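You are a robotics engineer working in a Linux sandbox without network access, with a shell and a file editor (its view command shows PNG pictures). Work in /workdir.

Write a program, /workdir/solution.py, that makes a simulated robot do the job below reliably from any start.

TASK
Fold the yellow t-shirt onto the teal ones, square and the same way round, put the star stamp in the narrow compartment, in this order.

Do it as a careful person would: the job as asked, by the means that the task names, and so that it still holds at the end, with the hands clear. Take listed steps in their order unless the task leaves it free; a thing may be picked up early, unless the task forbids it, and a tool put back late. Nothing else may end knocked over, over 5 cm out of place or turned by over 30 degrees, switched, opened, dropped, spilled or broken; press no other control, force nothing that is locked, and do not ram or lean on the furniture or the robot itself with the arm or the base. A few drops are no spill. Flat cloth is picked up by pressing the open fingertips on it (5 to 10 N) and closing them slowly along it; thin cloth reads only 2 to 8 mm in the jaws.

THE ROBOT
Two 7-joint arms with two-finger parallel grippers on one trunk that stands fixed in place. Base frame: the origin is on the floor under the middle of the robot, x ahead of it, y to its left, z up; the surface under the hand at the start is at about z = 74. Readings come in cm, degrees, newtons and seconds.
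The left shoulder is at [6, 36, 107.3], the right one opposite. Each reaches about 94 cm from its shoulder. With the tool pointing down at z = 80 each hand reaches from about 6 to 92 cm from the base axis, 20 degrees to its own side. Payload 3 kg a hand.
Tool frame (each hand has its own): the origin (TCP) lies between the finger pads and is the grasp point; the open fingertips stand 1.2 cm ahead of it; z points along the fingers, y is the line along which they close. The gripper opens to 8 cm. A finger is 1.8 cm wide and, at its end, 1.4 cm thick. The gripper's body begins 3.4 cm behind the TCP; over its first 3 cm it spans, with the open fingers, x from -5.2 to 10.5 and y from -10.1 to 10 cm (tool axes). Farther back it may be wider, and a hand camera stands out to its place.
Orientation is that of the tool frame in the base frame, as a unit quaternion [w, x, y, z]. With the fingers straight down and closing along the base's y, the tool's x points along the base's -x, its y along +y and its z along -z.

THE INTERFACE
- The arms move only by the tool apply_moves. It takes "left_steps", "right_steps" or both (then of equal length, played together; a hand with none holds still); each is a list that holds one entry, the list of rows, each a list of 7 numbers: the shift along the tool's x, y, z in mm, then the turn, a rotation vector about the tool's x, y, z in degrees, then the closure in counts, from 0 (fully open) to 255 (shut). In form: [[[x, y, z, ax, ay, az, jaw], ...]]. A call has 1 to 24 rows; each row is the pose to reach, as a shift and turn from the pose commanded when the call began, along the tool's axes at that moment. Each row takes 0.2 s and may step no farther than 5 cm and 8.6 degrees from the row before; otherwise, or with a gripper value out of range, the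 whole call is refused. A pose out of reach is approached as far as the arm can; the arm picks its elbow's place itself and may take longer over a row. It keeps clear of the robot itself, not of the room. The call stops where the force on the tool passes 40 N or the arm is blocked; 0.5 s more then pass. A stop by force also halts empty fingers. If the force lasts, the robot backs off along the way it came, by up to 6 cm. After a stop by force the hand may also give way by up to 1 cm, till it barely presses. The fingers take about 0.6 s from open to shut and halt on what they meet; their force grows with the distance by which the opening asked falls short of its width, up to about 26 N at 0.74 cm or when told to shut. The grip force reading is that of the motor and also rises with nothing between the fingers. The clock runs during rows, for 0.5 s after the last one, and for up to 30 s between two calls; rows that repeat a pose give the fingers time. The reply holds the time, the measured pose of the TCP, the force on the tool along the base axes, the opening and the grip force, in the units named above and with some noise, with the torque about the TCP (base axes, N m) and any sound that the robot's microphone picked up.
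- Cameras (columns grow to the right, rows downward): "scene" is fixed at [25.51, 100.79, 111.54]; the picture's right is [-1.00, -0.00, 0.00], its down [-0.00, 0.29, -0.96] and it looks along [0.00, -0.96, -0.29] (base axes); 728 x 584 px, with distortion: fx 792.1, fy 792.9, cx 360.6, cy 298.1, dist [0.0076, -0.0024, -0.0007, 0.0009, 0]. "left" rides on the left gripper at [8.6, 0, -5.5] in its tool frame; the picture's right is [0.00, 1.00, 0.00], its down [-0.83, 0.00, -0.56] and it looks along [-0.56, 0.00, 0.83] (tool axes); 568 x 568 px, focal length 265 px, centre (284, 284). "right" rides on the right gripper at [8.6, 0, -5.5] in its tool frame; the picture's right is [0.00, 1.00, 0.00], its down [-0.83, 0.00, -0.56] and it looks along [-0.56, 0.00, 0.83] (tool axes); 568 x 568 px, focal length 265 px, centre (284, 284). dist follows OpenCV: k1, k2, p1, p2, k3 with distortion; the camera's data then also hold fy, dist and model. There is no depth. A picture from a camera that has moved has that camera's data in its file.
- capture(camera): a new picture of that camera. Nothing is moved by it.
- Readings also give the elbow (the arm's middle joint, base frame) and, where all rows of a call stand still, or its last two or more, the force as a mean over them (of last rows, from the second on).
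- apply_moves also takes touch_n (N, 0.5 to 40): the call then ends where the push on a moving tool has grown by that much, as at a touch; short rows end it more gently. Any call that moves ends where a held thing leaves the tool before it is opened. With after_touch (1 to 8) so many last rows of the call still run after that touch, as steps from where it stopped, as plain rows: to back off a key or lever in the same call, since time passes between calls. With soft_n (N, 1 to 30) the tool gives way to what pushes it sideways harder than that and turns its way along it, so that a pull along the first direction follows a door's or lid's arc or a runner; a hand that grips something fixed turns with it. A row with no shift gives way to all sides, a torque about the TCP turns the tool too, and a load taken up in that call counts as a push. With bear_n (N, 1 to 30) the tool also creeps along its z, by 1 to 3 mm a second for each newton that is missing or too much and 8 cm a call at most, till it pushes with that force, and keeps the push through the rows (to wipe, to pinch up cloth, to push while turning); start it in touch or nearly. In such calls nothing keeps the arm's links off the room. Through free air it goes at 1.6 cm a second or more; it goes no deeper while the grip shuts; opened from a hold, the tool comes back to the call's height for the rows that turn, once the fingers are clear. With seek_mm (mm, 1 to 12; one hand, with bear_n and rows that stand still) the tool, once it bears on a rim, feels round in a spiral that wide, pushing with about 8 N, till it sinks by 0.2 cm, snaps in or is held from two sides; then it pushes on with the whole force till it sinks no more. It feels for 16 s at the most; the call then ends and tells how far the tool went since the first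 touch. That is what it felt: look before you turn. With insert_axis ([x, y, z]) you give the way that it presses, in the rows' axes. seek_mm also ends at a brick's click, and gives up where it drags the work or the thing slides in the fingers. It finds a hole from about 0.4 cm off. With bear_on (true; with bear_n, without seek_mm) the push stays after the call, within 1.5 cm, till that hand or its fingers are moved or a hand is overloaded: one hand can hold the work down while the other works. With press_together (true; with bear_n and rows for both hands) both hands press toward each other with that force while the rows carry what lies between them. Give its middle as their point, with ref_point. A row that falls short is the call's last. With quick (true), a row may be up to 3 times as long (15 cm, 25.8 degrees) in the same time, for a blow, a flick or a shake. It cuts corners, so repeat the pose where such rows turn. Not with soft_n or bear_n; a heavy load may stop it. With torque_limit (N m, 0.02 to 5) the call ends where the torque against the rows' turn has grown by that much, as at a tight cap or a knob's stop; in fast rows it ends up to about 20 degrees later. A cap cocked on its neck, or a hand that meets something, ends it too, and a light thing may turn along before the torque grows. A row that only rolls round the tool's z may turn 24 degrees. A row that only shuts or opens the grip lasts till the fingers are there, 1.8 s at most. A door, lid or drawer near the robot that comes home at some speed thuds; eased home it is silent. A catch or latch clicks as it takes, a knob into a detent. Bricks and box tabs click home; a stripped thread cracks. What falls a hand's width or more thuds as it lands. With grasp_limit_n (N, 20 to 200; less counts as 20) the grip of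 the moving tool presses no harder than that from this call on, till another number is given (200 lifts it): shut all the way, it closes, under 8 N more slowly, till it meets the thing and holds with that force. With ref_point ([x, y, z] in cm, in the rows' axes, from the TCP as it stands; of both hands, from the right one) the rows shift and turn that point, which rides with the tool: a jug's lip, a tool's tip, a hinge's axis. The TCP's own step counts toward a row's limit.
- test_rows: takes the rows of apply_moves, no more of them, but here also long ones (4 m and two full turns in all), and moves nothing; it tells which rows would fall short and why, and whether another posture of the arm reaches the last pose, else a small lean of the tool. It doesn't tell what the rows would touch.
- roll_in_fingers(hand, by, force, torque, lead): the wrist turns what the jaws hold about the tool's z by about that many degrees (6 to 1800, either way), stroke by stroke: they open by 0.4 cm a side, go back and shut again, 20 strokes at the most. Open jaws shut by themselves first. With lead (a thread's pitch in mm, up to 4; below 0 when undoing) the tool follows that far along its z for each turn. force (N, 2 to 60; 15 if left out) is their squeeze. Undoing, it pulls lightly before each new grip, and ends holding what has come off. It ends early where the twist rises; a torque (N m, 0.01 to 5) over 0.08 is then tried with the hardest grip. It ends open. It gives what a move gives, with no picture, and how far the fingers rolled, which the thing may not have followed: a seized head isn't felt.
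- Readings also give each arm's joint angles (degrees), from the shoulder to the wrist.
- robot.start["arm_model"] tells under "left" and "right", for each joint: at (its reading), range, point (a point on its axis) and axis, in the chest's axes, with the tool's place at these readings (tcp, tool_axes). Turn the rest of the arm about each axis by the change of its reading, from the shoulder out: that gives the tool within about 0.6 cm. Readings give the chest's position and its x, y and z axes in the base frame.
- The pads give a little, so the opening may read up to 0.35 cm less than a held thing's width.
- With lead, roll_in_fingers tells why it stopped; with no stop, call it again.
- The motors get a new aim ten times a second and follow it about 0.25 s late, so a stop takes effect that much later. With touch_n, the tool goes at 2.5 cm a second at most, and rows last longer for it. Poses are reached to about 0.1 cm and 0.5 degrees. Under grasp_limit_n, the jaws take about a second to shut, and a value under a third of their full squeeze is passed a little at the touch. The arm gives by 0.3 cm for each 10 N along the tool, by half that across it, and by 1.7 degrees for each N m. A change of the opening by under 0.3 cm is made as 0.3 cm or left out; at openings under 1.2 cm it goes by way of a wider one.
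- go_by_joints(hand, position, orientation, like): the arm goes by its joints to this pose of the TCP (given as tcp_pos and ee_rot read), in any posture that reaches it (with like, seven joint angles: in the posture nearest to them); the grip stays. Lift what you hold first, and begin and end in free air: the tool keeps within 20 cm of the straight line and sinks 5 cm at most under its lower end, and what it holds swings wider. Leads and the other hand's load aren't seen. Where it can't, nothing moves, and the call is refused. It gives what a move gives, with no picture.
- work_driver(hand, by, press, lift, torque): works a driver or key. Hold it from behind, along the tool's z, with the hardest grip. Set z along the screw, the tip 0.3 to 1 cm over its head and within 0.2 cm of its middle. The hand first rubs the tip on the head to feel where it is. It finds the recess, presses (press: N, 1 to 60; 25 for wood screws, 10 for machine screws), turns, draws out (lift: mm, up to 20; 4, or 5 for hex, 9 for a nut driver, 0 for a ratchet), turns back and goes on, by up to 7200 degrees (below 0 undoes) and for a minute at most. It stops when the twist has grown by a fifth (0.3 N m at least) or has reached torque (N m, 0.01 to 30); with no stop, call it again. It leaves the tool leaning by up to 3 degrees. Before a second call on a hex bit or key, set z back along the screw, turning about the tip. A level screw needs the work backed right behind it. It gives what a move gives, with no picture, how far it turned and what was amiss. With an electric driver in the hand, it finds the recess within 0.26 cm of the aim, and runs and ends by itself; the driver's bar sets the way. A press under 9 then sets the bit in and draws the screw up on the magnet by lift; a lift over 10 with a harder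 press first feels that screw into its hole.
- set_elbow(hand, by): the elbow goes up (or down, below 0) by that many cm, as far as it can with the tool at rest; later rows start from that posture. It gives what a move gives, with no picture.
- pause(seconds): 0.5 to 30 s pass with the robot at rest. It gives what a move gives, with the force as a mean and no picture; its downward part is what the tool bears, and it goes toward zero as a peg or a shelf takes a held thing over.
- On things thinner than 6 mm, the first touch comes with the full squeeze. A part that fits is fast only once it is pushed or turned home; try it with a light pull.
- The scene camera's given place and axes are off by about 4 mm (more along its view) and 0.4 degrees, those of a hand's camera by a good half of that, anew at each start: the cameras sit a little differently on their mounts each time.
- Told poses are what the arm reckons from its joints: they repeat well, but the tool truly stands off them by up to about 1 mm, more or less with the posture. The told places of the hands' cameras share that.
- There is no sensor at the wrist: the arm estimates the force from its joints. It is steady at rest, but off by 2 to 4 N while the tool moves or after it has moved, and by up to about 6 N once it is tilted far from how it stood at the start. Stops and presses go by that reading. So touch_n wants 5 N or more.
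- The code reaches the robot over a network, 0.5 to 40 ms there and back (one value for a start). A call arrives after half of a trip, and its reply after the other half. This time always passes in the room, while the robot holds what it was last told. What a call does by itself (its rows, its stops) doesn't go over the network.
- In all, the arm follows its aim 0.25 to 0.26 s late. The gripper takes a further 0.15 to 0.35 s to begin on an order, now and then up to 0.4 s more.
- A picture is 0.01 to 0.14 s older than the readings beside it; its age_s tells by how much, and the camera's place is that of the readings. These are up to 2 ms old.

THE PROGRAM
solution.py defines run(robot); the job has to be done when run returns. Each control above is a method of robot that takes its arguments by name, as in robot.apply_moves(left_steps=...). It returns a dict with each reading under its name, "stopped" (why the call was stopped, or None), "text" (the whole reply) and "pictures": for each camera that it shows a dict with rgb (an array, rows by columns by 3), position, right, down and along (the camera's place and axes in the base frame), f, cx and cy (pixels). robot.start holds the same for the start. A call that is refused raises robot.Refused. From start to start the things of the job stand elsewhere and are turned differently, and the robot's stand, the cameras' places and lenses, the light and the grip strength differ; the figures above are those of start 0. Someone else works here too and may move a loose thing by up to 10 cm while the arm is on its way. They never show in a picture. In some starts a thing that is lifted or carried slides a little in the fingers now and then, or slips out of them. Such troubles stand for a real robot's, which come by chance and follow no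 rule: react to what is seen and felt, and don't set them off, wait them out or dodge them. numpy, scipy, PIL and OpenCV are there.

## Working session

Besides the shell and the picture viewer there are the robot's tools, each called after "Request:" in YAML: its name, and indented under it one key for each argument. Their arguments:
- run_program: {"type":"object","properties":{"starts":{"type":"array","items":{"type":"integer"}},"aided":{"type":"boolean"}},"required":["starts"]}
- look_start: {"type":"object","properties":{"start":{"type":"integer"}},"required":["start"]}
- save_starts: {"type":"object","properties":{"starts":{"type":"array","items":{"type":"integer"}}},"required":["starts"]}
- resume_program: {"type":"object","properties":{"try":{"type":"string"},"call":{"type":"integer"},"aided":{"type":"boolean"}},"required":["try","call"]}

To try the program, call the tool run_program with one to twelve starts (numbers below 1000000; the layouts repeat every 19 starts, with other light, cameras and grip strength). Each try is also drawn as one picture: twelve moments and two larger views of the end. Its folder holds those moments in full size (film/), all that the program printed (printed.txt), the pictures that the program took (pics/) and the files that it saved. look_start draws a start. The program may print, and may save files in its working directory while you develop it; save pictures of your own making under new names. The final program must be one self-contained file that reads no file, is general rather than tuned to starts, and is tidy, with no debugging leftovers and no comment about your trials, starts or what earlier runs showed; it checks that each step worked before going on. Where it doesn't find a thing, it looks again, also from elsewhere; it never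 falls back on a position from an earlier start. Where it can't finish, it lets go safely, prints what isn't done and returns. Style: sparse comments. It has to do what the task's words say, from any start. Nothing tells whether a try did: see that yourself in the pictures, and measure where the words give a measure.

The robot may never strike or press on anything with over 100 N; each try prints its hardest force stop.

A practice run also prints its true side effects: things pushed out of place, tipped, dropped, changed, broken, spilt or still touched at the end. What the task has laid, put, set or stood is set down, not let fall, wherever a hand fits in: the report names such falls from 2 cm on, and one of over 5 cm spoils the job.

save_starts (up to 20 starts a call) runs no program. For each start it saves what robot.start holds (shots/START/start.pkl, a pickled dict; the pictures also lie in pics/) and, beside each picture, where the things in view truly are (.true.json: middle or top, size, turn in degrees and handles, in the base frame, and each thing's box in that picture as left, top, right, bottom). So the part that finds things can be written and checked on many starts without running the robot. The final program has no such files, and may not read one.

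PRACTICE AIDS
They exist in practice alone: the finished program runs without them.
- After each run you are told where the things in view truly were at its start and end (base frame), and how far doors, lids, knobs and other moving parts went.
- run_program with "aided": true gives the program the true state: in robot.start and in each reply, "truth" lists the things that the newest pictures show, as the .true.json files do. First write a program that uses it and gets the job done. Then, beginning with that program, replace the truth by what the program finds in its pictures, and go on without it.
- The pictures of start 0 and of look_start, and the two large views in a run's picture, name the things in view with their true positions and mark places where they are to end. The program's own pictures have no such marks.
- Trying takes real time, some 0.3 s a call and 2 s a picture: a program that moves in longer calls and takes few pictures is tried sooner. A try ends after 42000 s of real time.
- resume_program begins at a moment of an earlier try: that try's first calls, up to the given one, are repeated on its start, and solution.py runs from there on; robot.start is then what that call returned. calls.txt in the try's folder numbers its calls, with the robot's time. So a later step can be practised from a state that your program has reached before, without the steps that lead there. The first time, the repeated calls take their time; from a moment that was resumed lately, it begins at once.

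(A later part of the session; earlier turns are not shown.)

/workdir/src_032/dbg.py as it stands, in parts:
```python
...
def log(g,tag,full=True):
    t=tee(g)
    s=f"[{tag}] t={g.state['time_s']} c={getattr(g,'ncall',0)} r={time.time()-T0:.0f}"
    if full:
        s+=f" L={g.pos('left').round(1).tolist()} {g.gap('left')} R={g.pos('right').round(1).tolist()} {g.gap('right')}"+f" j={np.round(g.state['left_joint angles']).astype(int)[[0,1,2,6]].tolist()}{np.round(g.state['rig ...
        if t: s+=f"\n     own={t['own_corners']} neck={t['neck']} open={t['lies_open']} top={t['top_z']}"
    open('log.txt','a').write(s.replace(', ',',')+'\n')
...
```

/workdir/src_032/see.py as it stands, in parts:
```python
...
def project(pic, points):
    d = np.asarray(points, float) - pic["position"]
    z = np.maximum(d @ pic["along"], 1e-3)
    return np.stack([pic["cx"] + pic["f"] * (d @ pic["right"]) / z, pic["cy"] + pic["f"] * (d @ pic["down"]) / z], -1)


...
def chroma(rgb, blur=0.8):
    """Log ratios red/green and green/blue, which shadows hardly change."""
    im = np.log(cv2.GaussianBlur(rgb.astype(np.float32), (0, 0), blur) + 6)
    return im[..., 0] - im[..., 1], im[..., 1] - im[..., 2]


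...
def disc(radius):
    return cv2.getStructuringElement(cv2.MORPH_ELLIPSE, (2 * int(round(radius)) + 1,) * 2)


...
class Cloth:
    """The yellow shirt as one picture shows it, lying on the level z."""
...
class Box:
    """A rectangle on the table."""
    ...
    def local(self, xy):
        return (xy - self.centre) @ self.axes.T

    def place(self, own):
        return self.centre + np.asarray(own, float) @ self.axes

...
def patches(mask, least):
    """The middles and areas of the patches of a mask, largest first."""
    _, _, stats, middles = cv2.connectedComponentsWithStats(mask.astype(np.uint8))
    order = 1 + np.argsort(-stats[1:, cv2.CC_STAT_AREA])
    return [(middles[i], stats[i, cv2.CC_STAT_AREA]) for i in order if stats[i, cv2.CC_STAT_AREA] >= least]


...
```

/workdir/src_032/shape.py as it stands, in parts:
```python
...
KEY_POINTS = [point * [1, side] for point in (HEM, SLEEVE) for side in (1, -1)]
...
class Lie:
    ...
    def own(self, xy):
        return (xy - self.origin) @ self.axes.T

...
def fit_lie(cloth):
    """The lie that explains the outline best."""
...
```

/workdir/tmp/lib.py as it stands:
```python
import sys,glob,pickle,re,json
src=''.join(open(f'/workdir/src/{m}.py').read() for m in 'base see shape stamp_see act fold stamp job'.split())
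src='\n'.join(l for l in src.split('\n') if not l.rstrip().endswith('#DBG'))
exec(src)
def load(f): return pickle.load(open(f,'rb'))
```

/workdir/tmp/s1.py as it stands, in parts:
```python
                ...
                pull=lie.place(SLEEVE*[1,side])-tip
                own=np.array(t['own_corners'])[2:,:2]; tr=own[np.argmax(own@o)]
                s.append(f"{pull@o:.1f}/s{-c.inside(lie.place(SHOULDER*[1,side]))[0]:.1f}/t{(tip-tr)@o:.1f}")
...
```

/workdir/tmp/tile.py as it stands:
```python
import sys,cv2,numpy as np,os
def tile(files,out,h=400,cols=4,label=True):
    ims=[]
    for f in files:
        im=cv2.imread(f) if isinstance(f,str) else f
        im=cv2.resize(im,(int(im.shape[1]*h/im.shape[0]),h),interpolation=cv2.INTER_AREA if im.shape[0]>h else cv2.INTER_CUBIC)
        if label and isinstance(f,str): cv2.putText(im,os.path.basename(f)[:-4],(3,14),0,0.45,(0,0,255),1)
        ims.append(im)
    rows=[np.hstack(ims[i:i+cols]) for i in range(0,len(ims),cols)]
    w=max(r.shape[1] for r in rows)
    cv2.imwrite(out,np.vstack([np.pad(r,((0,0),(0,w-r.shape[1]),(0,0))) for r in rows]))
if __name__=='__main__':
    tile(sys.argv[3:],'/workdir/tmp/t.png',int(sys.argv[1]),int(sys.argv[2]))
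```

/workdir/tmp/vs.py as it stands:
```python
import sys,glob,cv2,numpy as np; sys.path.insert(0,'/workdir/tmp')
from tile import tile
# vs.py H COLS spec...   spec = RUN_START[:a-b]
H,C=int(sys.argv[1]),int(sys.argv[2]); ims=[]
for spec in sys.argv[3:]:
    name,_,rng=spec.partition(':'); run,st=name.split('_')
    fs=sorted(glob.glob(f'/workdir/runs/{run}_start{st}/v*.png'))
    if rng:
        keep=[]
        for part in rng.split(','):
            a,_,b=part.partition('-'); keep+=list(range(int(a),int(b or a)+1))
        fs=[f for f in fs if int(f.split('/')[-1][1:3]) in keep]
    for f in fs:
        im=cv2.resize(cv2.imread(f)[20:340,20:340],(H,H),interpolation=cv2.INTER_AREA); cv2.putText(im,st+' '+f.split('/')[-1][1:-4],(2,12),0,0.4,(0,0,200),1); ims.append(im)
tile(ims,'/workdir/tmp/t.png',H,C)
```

View /workdir/tmp/t.png

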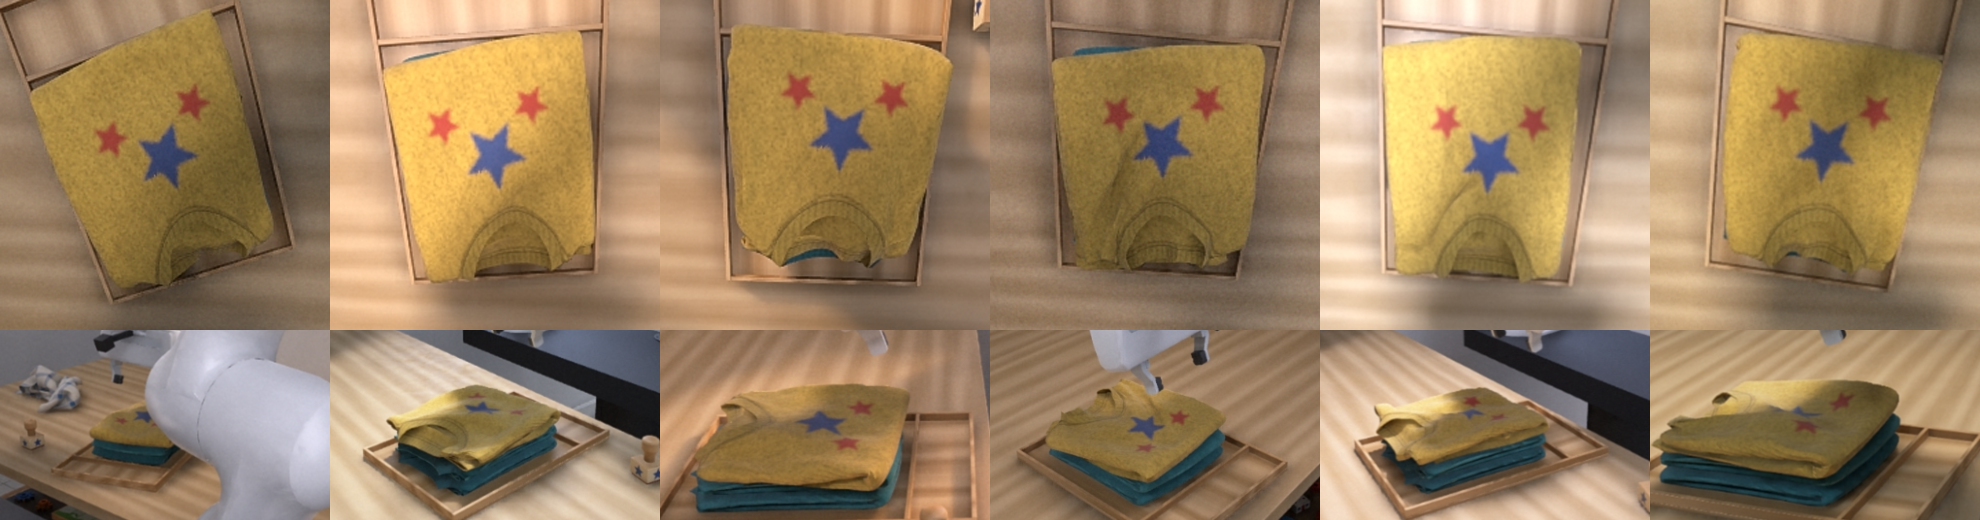

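```bash
cd /workdir; cat > tmp/m1.py <<'EOF'
exec(open('/workdir/tmp/lib.py').read())
for d in sorted(sum((glob.glob(f'/workdir/runs/{r}*') for r in sys.argv[1:]),[])):
    L=open(d+'/log.txt').read()
    if 'on pile' not in L: continue
    st=int(d.split('start')[1]); k=st%19
    T=json.load(open(glob.glob(f'/workdir/shots/{k}/pics/*scene.true.json')[0]))
    T=T if isinstance(T,list) else T['things']
    teal=max((t for t in T if 'teal' in t['name']),key=lambda t:t['centre'][2])
    box=Box(teal['centre'][:2],teal['yaw']+90,teal['size'][1::-1])
    for f in sorted(glob.glob(d+'/v*box.pkl')):
        pic,t=load(f)
        if not t or t['centre'][2]<78.5: continue
        c=box.local(np.array(t['corners'])[:,:2]); 
        e=box.local(Cloth(pic,80.3).edge)
        print(st,'corners',c.round(1).tolist(),'seen',e.min(0).round(1),e.max(0).round(1),'neck',box.local(np.array(t['neck'][:2])).round(1),'top',t['top_z'])
print(teal)
EOF
python3 tmp/m1.py 030 032
```

```text
71 corners [[-8.2, -10.2], [9.5, -8.9], [9.1, 10.1], [-10.4, 8.4]] seen [-10.9 -10.7] [11.2 10. ] neck [10.   1.9] top 82.1
75 corners [[-10.8, -10.1], [9.6, -9.4], [9.4, 8.5], [-10.5, 9.7]] seen [-11.5 -10.3] [10.2  9.5] neck [9.6 0.1] top 82.2
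76 corners [[-10.9, -8.9], [9.0, -8.2], [8.6, 8.3], [-10.4, 9.4]] seen [-11.7  -9.2] [9.3 9.2] neck [8.4 1.6] top 83.6
77 corners [[-10.8, -7.0], [10.4, -8.2], [11.2, 7.8], [-9.2, 10.6]] seen [-10.9  -8.5] [11.1 10.2] neck [10.2 -1. ] top 82.3
79 corners [[-10.5, 9.5], [-10.6, -9.0], [8.9, -8.7], [9.1, 9.7]] seen [-10.8  -9.4] [11.6  9.7] neck [10.2  0.2] top 81.8
81 corners [[-11.0, 7.8], [-9.9, -9.8], [10.4, -8.7], [9.8, 8.6]] seen [-10.8 -10.1] [11.2  8.2] neck [9.4 0.9] top 81.8
82 corners [[-11.2, 8.0], [-9.8, -9.4], [10.8, -8.0], [9.5, 9.6]] seen [-10.9  -9.3] [11.1  9.5] neck [10.2  0.7] top 81.6
83 corners [[-12.3, -7.7], [8.3, -8.5], [8.8, 7.2], [-9.6, 11.5]] seen [-12.6  -9.1] [ 9.5 11.3] neck [ 8.2 -0.5] top 82.3
83 corners [[-11.9, -7.8], [8.3, -8.7], [9.3, 7.1], [-8.9, 11.7]] seen [-12.2  -9. ] [10.1 11.4] neck [8.7 0.1] top 81.9
83 corners [[-11.7, -7.1], [8.3, -8.7], [9.2, 8.4], [-7.0, 12.1]] seen [-11.6  -9.2] [ 9.6 11.6] neck [ 8.8 -0. ] top 82.4
83 corners [[-11.8, -8.5], [8.2, -8.2], [8.7, 8.6], [-9.3, 10.8]] seen [-11.8  -9.2] [ 9.4 10.9] neck [8.2 0.4] top 82.0
84 corners [[-8.6, -8.1], [11.0, -7.7], [11.7, 8.5], [-8.2, 9.7]] seen [-9.4 -8.7] [11.6  9.5] neck [10.6  0.9] top 82.1
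86 corners [[-11.2, 8.5], [-9.2, -9.8], [10.8, -8.4], [9.3, 8.9]] seen [-11.7  -9.7] [10.5  9.9] neck [9.2 1.4] top 81.8
89 corners [[-9.5, -9.6], [10.7, -8.1], [10.5, 8.3], [-10.8, 8.0]] seen [-11.1  -9.4] [11.3  8.5] neck [11.1  0.2] top 82.2
90 corners [[-10.5, -7.7], [9.1, -7.7], [9.3, 9.0], [-11.0, 9.8]] seen [-11.1  -8.5] [10. 10.] neck [9.1 0.9] top 82.1
{'name': 'folded teal t-shirt', 'centre': [58.0, 28.1, 77.6], 'size': [18.9, 22.9, 2.1], 'yaw': -98.0, 'tilt': 0, 'foot_top_z': [76.6, 78.7], 'box': [251, 371, 419, 473]}
```

```bash
cd /workdir; cat > tmp/m2.py <<'EOF'
import sys,glob,re,numpy as np
for d in sorted(sum((glob.glob(f'/workdir/runs/{r}*') for r in sys.argv[1:]),[])):
    L=open(d+'/log.txt').read().split('\n'); step=''; box=None; pend=None
    for l in L:
        if l.startswith('[=='): step=l[4:].split(']')[0]
        if step!='stack': continue
        m=re.match(r'\[pile \[ ?(\S+) +(\S+) ?\] (\S+)',l)
        if m: pt=float(m[3])
        m=re.match(r'\[box \[ ?(\S+) +(\S+) ?\] (\S+) \[.*?\] ends (\S+) (\S+)',l)
        if m:
            box=np.array([float(m[1]),float(m[2])]),np.radians(float(m[3])),float(m[5])
            if pend: print(d[-2:],pend,'-> skew %.1f'%(float(m[3])-pt)); pend=None
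        m=re.match(r'\[pinched\].*L=\[(.*?)\] (\S+) R=\[(.*?)\] (\S+)',l)
        if m:
            u=np.array([np.cos(box[1]),np.sin(box[1])]); v=np.array([-u[1],u[0]])
            a,b=[np.array(eval(m[k]))[:2]-box[0] for k in (1,3)]
            last='L %.1f,%.1f R %.1f,%.1f gaps %s %s dLR %.1f'%(a@u-box[2],a@v,b@u-box[2],b@v,m[2],m[4],(a-b)@u)
        if l.startswith('[carry]'): pend=last
EOF
python3 tmp/m2.py 030 032
```

```text
71 L -3.6,7.5 R -4.6,-7.7 gaps 0.59 0.7 dLR 1.0 -> skew 3.5
72 L -5.1,6.6 R -3.4,-6.7 gaps 0.18 0.44 dLR -1.8 -> skew 19.6
75 L -5.5,7.6 R -4.6,-7.5 gaps 0.55 0.76 dLR -0.9 -> skew 0.2
76 L -3.5,7.0 R -3.2,-7.0 gaps 0.81 0.5 dLR -0.4 -> skew -1.0
77 L -4.9,6.8 R -3.7,-6.9 gaps 0.75 0.53 dLR -1.2 -> skew -5.3
79 L -4.5,7.6 R -4.2,-7.6 gaps 0.66 0.55 dLR -0.3 -> skew -0.9
81 L -4.3,7.0 R -4.6,-7.1 gaps 0.81 0.73 dLR 0.3 -> skew 1.5
82 L -3.4,7.1 R -3.9,-7.1 gaps 0.59 0.82 dLR 0.4 -> skew 4.0
83 L -4.8,7.4 R -3.1,-7.4 gaps 0.78 0.45 dLR -1.8 -> skew -5.8
83 L -7.5,7.6 R -5.3,-7.7 gaps 0.82 0.66 dLR -2.2 -> skew -8.9
83 L -5.6,7.6 R -4.6,-7.7 gaps 0.69 0.62 dLR -1.0 -> skew -4.3
84 L -5.1,7.1 R -5.0,-7.1 gaps 0.92 0.82 dLR -0.1 -> skew -1.8
86 L -3.1,7.1 R -3.2,-7.2 gaps 0.48 0.53 dLR 0.0 -> skew 5.1
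89 L -5.1,6.9 R -5.6,-6.9 gaps 0.75 0.82 dLR 0.4 -> skew 2.2
90 L -4.1,7.2 R -4.2,-7.2 gaps 0.6 0.83 dLR 0.1 -> skew 0.2
```

```bash
cd /workdir; python3 tmp/vs.py 240 7 032_87:1-7 032_81:2-5 032_88:2-3 032_91:2 032_92:2-7 032_91:3
```

```text
(no output)
```

View /workdir/tmp/t.png

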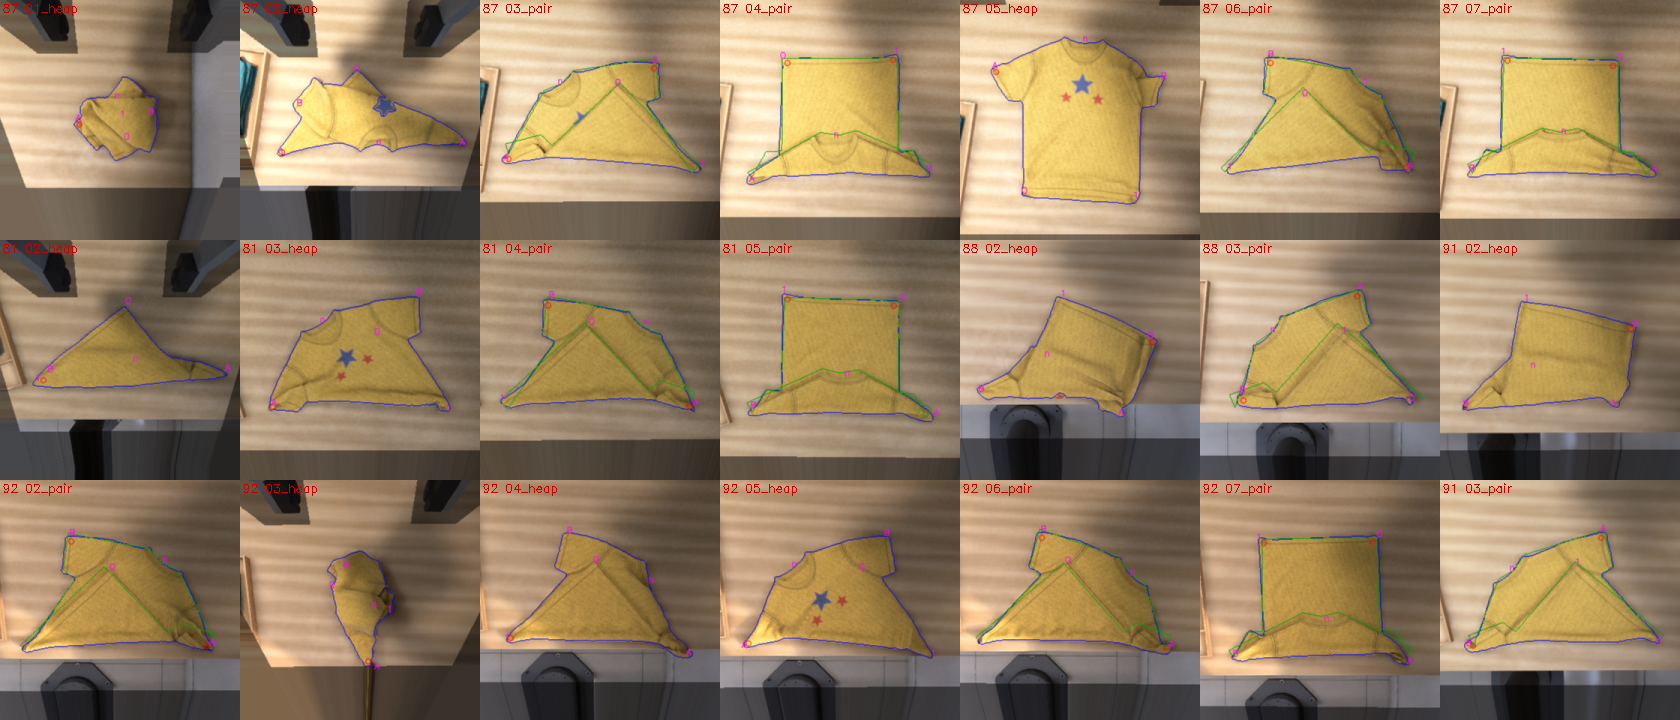

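```bash
cd /workdir; cat > tmp/s2.py <<'EOF'
exec(open('/workdir/tmp/lib.py').read())
pic,t=load('/workdir/runs/032_start92/v04_heap.pkl'); c=Cloth(pic,74.4); lie=fit_lie(c)
print(lie.error,lie.values.round(1),lie.place(KEY_POINTS).round(),t['own_corners'],[(k.p.round(),round(k.angle)) for k in c.corners])
for f in sorted(glob.glob('/workdir/runs/03[02]*/v*pair.pkl')+glob.glob('/workdir/runs/03[02]*/v*side.pkl')):
    pic,t=load(f); c=Cloth(pic,74.4)
    rg,gb=chroma(c.rgb); inner=cv2.erode(c.mask,disc(3))>0
    red=patches(inner&(rg>max(np.median(rg[inner]),0)+0.4),2); blue=patches(inner&(gb<min(np.median(gb[inner]),0)-0.3),2)
    b2=patches(inner&(gb<np.median(gb[inner])-0.6),2)
    if red or blue or b2: print(f[14:],[a for _,a in red],[a for _,a in blue],[a for _,a in b2],round(float(np.median(gb[inner])),2))
EOF
python3 tmp/s2.py
```

```text
1.3891491097378492 [ 30.9  -8.5 -47.5 176.1  12.8] [[ 43.   2.]
 [ 63. -22.]
 [ 72. -16.]
 [ 43. -50.]] [[63.3, -23.7, 75.1], [42.5, 0.1, 75.0], [71.0, -16.5, 75.0], [38.3, -48.3, 76.6]] [(array([ 71., -16.]), 110), (array([ 62., -13.]), 109), (array([42., -1.]), 71), (array([ 38., -50.]), 73), (array([ 63., -37.]), 120)]
030_start70/v14_pair.pkl [] [np.int32(36)] [np.int32(167)] 0.74
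030_start72/v26_pair.pkl [np.int32(48)] [] [] 0.64
032_start87/v03_pair.pkl [] [np.int32(22)] [np.int32(87)] 0.62
```

```bash
cd /workdir; cat > tmp/s3.py <<'EOF'
import glob,re
for d in sorted(glob.glob('/workdir/runs/03[02]*')):
    step='';out=[]
    for l in open(d+'/log.txt'):
        if l.startswith('[=='): step=l[4:].split(']')[0]
        m=re.match(r'\[pinched\].*L=\[(.*?)\] (\S+) R=\[(.*?)\] (\S+)',l)
        if m and step=='smooth': out.append(f'M {m[2]}/{m[4]}')
        if m and step=='fold_left': out.append(f'L {m[2]}')
        if m and step=='fold_right': out.append(f'R {m[4]}')
        m=re.match(r'\[left crease off (.*?\])',l)
        if m: out.append(m[1]+' |')
    print(d[-2:],' '.join(out))
EOF
python3 tmp/s3.py; python3 - <<'EOF'
import pickle,cv2,numpy as np
exec(open('/workdir/tmp/lib.py').read())
ims=[]
for r,s,v in [('032',88,'05_side'),('032',91,'05_side'),('032',91,'10_smooth'),('032',91,'11_side'),('030',72,'06_smooth'),('030',78,'17_smooth'),('030',69,'20_smooth'),('030',74,'10_smooth'),('030',72,'27_smooth'),('032',90,'04_smooth')]:
    pic,t=load(f'/workdir/runs/{r}_start{s}/v{v}.pkl'); own=np.array(t['own_corners'])[2:]; p=own[np.argmax(own[:,1])]
    u,w=project(pic,p); im=cv2.resize(cv2.getRectSubPix(pic['rgb'][:,:,::-1].copy(),(100,100),(u-10,w-10)),(300,300),interpolation=cv2.INTER_CUBIC)[::-1,::-1].copy()
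    cv2.circle(im,(120,120),4,(255,0,255)); cv2.putText(im,f'{s} {v}',(2,14),0,.5,(0,0,255)); ims.append(im)
cv2.imwrite('/workdir/tmp/t.png',np.vstack([np.hstack(ims[:5]),np.hstack(ims[5:])]))
EOF
```

```text
69 L 0.0 L 0.0 M 0.2/0.52 M 0.22/0.53 L 0.75
70 M 0.29/0.52 L 0.46 [ 0.2 -0. ] | R 0.32 L 0.29 [-0.6 -0.1] | R 0.26
71 M 0.31/0.31 L 0.39 [0.3 1.4] | R 0.31
72 M 0.26/0.31 M 0.34/0.34 L 0.52 [ 1.5 -2.9] | M 0.44/0.26 L 0.29 [-0.2 -0.7] | R 0.26 M 0.34/0.23
73 M 0.27/0.24
74 M 0.49/0.26 M 0.67/0.38 L 0.32 [0.6 0.3] | R 0.52
75 L 0.23 [-0.1  0.1] | R 0.23
76 M 0.25/0.31 L 0.31 [ 0.6 -1. ] | R 0.34
77 L 0.25 [-0.6 -0.8] | R 0.25
78 M 0.26/0.26 L 0.36 [-0.2  0.3] | R 0.26 M 0.66/0.4 L 0.69 [0.1 0.1] | R 0.36
79 M 0.27/0.23 L 0.31 [0.9 0.6] | R 0.43
80 M 0.23/0.25 L 0.46 [-0.4  0. ] | R 0.32 M 0.32/0.25 L 0.69 [-0.9  0.8] | R 0.32
81 M 0.25/0.28 L 0.28 [-0.2 -0.1] | R 0.31
82 M 0.68/0.27 L 0.7 [-0.6  0.6] | R 0.27
83 L 0.29 [ 0.5 -1.8] | R 0.26
84 M 0.3/0.33 L 0.33 [-0.7 -0.2] | R 0.3
85 M 0.25/0.25 L 0.31 [-0.3  0.7] | R 0.34
86 M 0.26/0.29 L 0.29 [-0.4 -1.9] | R 0.3
87 L 0.27 [ 1.  -0.8] | R 0.27
88 L 0.2 [-0.3  3.8] | L 0.24 [-1.   0.4] | R 0.24
89 M 0.27/0.32 L 0.27 [1.  0.9] | R 0.3
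90 M 0.3/0.2 L 0.61 [-0.2 -0. ] | R 0.24
91 L 0.36 [0.2 6.2] | M 0.27/0.25 L 0.27 [1.3 5.6] |
92 M 0.6/0.24 L 0.6 [0.2 1.3] | R 0.24
```

View /workdir/tmp/t.png

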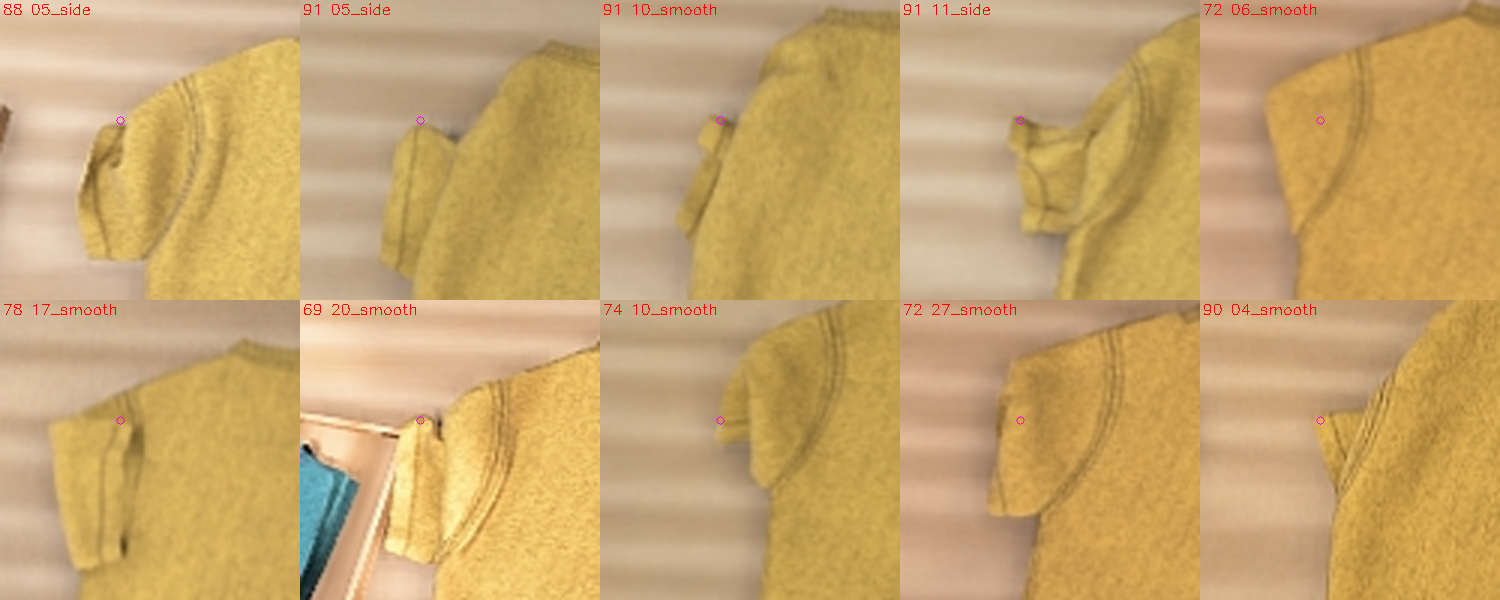

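```bash
cd /workdir; for s in 83 87 91; do grep -B4 -A2 "STOP" runs/032_start$s/log.txt | grep -v own= | cut -c1-210 | sed 's/ j=.*//'; done; grep -B12 -A3 "slipped" runs/032_start92/log.txt | cut -c1-190| sed 's/ j=.*//' | head -30; grep -B8 -A1 "caught no" runs/032_start90/log.txt | grep -v own= | cut -c1-190| sed 's/ j=.*//'
```

```text
   (hover mismatch 0.0)
[touch left z=75.61 f=3.6] t=98.8 c=42 r=805
[touch right z=75.26 f=0.9] t=101.1 c=43 r=838
[STOP stopped in row 10 (right hand): the force on the tool passed its limit at 45 N (the readings are from after th] t=103.5 c=44 r=876
[pinched] t=105.0 c=45 r=903 L=[62.3,-9.3,75.6] 0.46 R=[34.4,-45.9,75.3] 0.29
[upright right [-44.3,5.5,56.5,92.6,-1.5,96.9,12.3] -> [2.3,3.2,7.3,92.5,2.1,96.9,9.4]] t=83.5 c=37 r=703
[fit err=2.02 v=[24.5,-44.5,-288.2,-186.9,11.9] area=577] t=83.5 c=38 r=705 L=[59.9,46.0,96.0] 7.99 R=[58.2,-26.5,120.7] 7.99
[touch right z=75.23 f=2.7] t=95.4 c=44 r=742
[STOP stopped in row 4 (right hand): the force on the tool passed its limit at 40 N (the readings are from after the] t=96.9 c=45 r=750
[pinched] t=98.5 c=46 r=769 L=[59.9,46.0,96.0] 7.99 R=[34.1,-2.3,75.4] 0.27
   (hover mismatch 0.0)
[touch left z=75.47 f=1.0] t=344.7 c=142 r=3136
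[touch right z=75.24 f=-0.4] t=346.8 c=143 r=3158
[STOP stopped in row 10 (right hand): the force on the tool passed its limit at 45 N (the readings are from after th] t=349.9 c=144 r=3208
[pinched] t=351.4 c=145 r=3237 L=[65.1,-9.5,75.6] 0.32 R=[37.3,-46.0,75.4] 0.34
[laid] t=66.5 c=32 r=688 L=[45.2,0.9,75.8] 0.21 R=[45.2,-49.5,75.9] 0.24
     own=[[63.8,-21.7,75.2],[45.0,1.2,78.0],[73.4,-11.9,74.5],[46.4,-49.7,74.2]] neck=[65.8,-36.4,74.2] open=0.67 top=78.0
[== spread] t=69.1 c=33 r=722
[fit err=0.57 v=[32.2,-11.4,-36.9,-176.9,12.3] area=969] t=79.2 c=37 r=737 L=[59.9,45.9,96.1] 7.98 R=[58.9,-24.3,121.4] 7.8
     own=[[63.7,-22.7,75.0],[42.5,0.4,76.0],[73.0,-12.0,74.5],[43.7,-49.7,75.2]] neck=[65.7,-36.8,74.2] open=0.66 top=76.7
   (hover mismatch 0.0)
[touch left z=76.03 f=0.5] t=91.2 c=42 r=765
[touch right z=75.55 f=1.8] t=93.4 c=43 r=790
[pinched] t=96.5 c=44 r=837 L=[70.6,-11.2,75.8] 0.12 R=[42.3,-47.9,75.5] 0.33
     own=[[63.7,-22.8,75.0],[42.5,0.4,76.0],[73.2,-12.1,74.1],[41.9,-48.4,75.6]] neck=[64.8,-37.0,74.3] open=0.64 top=76.7
[hangs] t=102.4 c=46 r=925 L=[85.4,-0.8,112.2] 0.0 R=[85.4,-47.6,112.3] 0.33
     own=[[85.5,-34.2,80.3],[62.3,-50.6,76.0],[80.5,-34.5,74.1],[85.4,-48.2,112.5]] neck=[88.4,-50.6,88.9] open=0.2 top=112.5
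[TROUBLE Trouble the shirt slipped from the fingers] t=102.4 c=46 r=925 L=[85.4,-0.8,112.2] 0.0 R=[85.4,-47.6,112.3] 0.33
     own=[[85.5,-34.2,80.3],[62.3,-50.6,76.0],[80.5,-34.5,74.1],[85.4,-48.2,112.5]] neck=[88.4,-50.6,88.9] open=0.2 top=112.5
[== spread] t=115.3 c=51 r=1106
[fit err=2.57 v=[80.6,-21.3,-136.5,-94.3,15.5] area=313] t=117.9 c=53 r=1109 L=[60.0,46.0,95.9] 8.01 R=[59.1,-24.1,121.4] 8.01
[left [77.9 -2.3 75.4] yaw -90 tilt [  3. -17.]] t=242.2 c=105 r=2068
[right [ 77.6 -16.2  75.4] yaw 90 tilt [-2.  0.]] t=242.2 c=105 r=2068
   (hover mismatch 0.1)
[touch left z=75.98 f=0.6] t=251.3 c=110 r=2115
[touch right z=75.64 f=3.1] t=253.1 c=111 r=2140
[pinched] t=255.7 c=112 r=2186 L=[76.2,-2.5,75.8] 0.0 R=[75.8,-16.2,75.6] 0.28
[TROUBLE Trouble the pinch caught no cloth] t=255.7 c=112 r=2186 L=[76.2,-2.5,75.8] 0.0 R=[75.8,-16.2,75.6] 0.28
```

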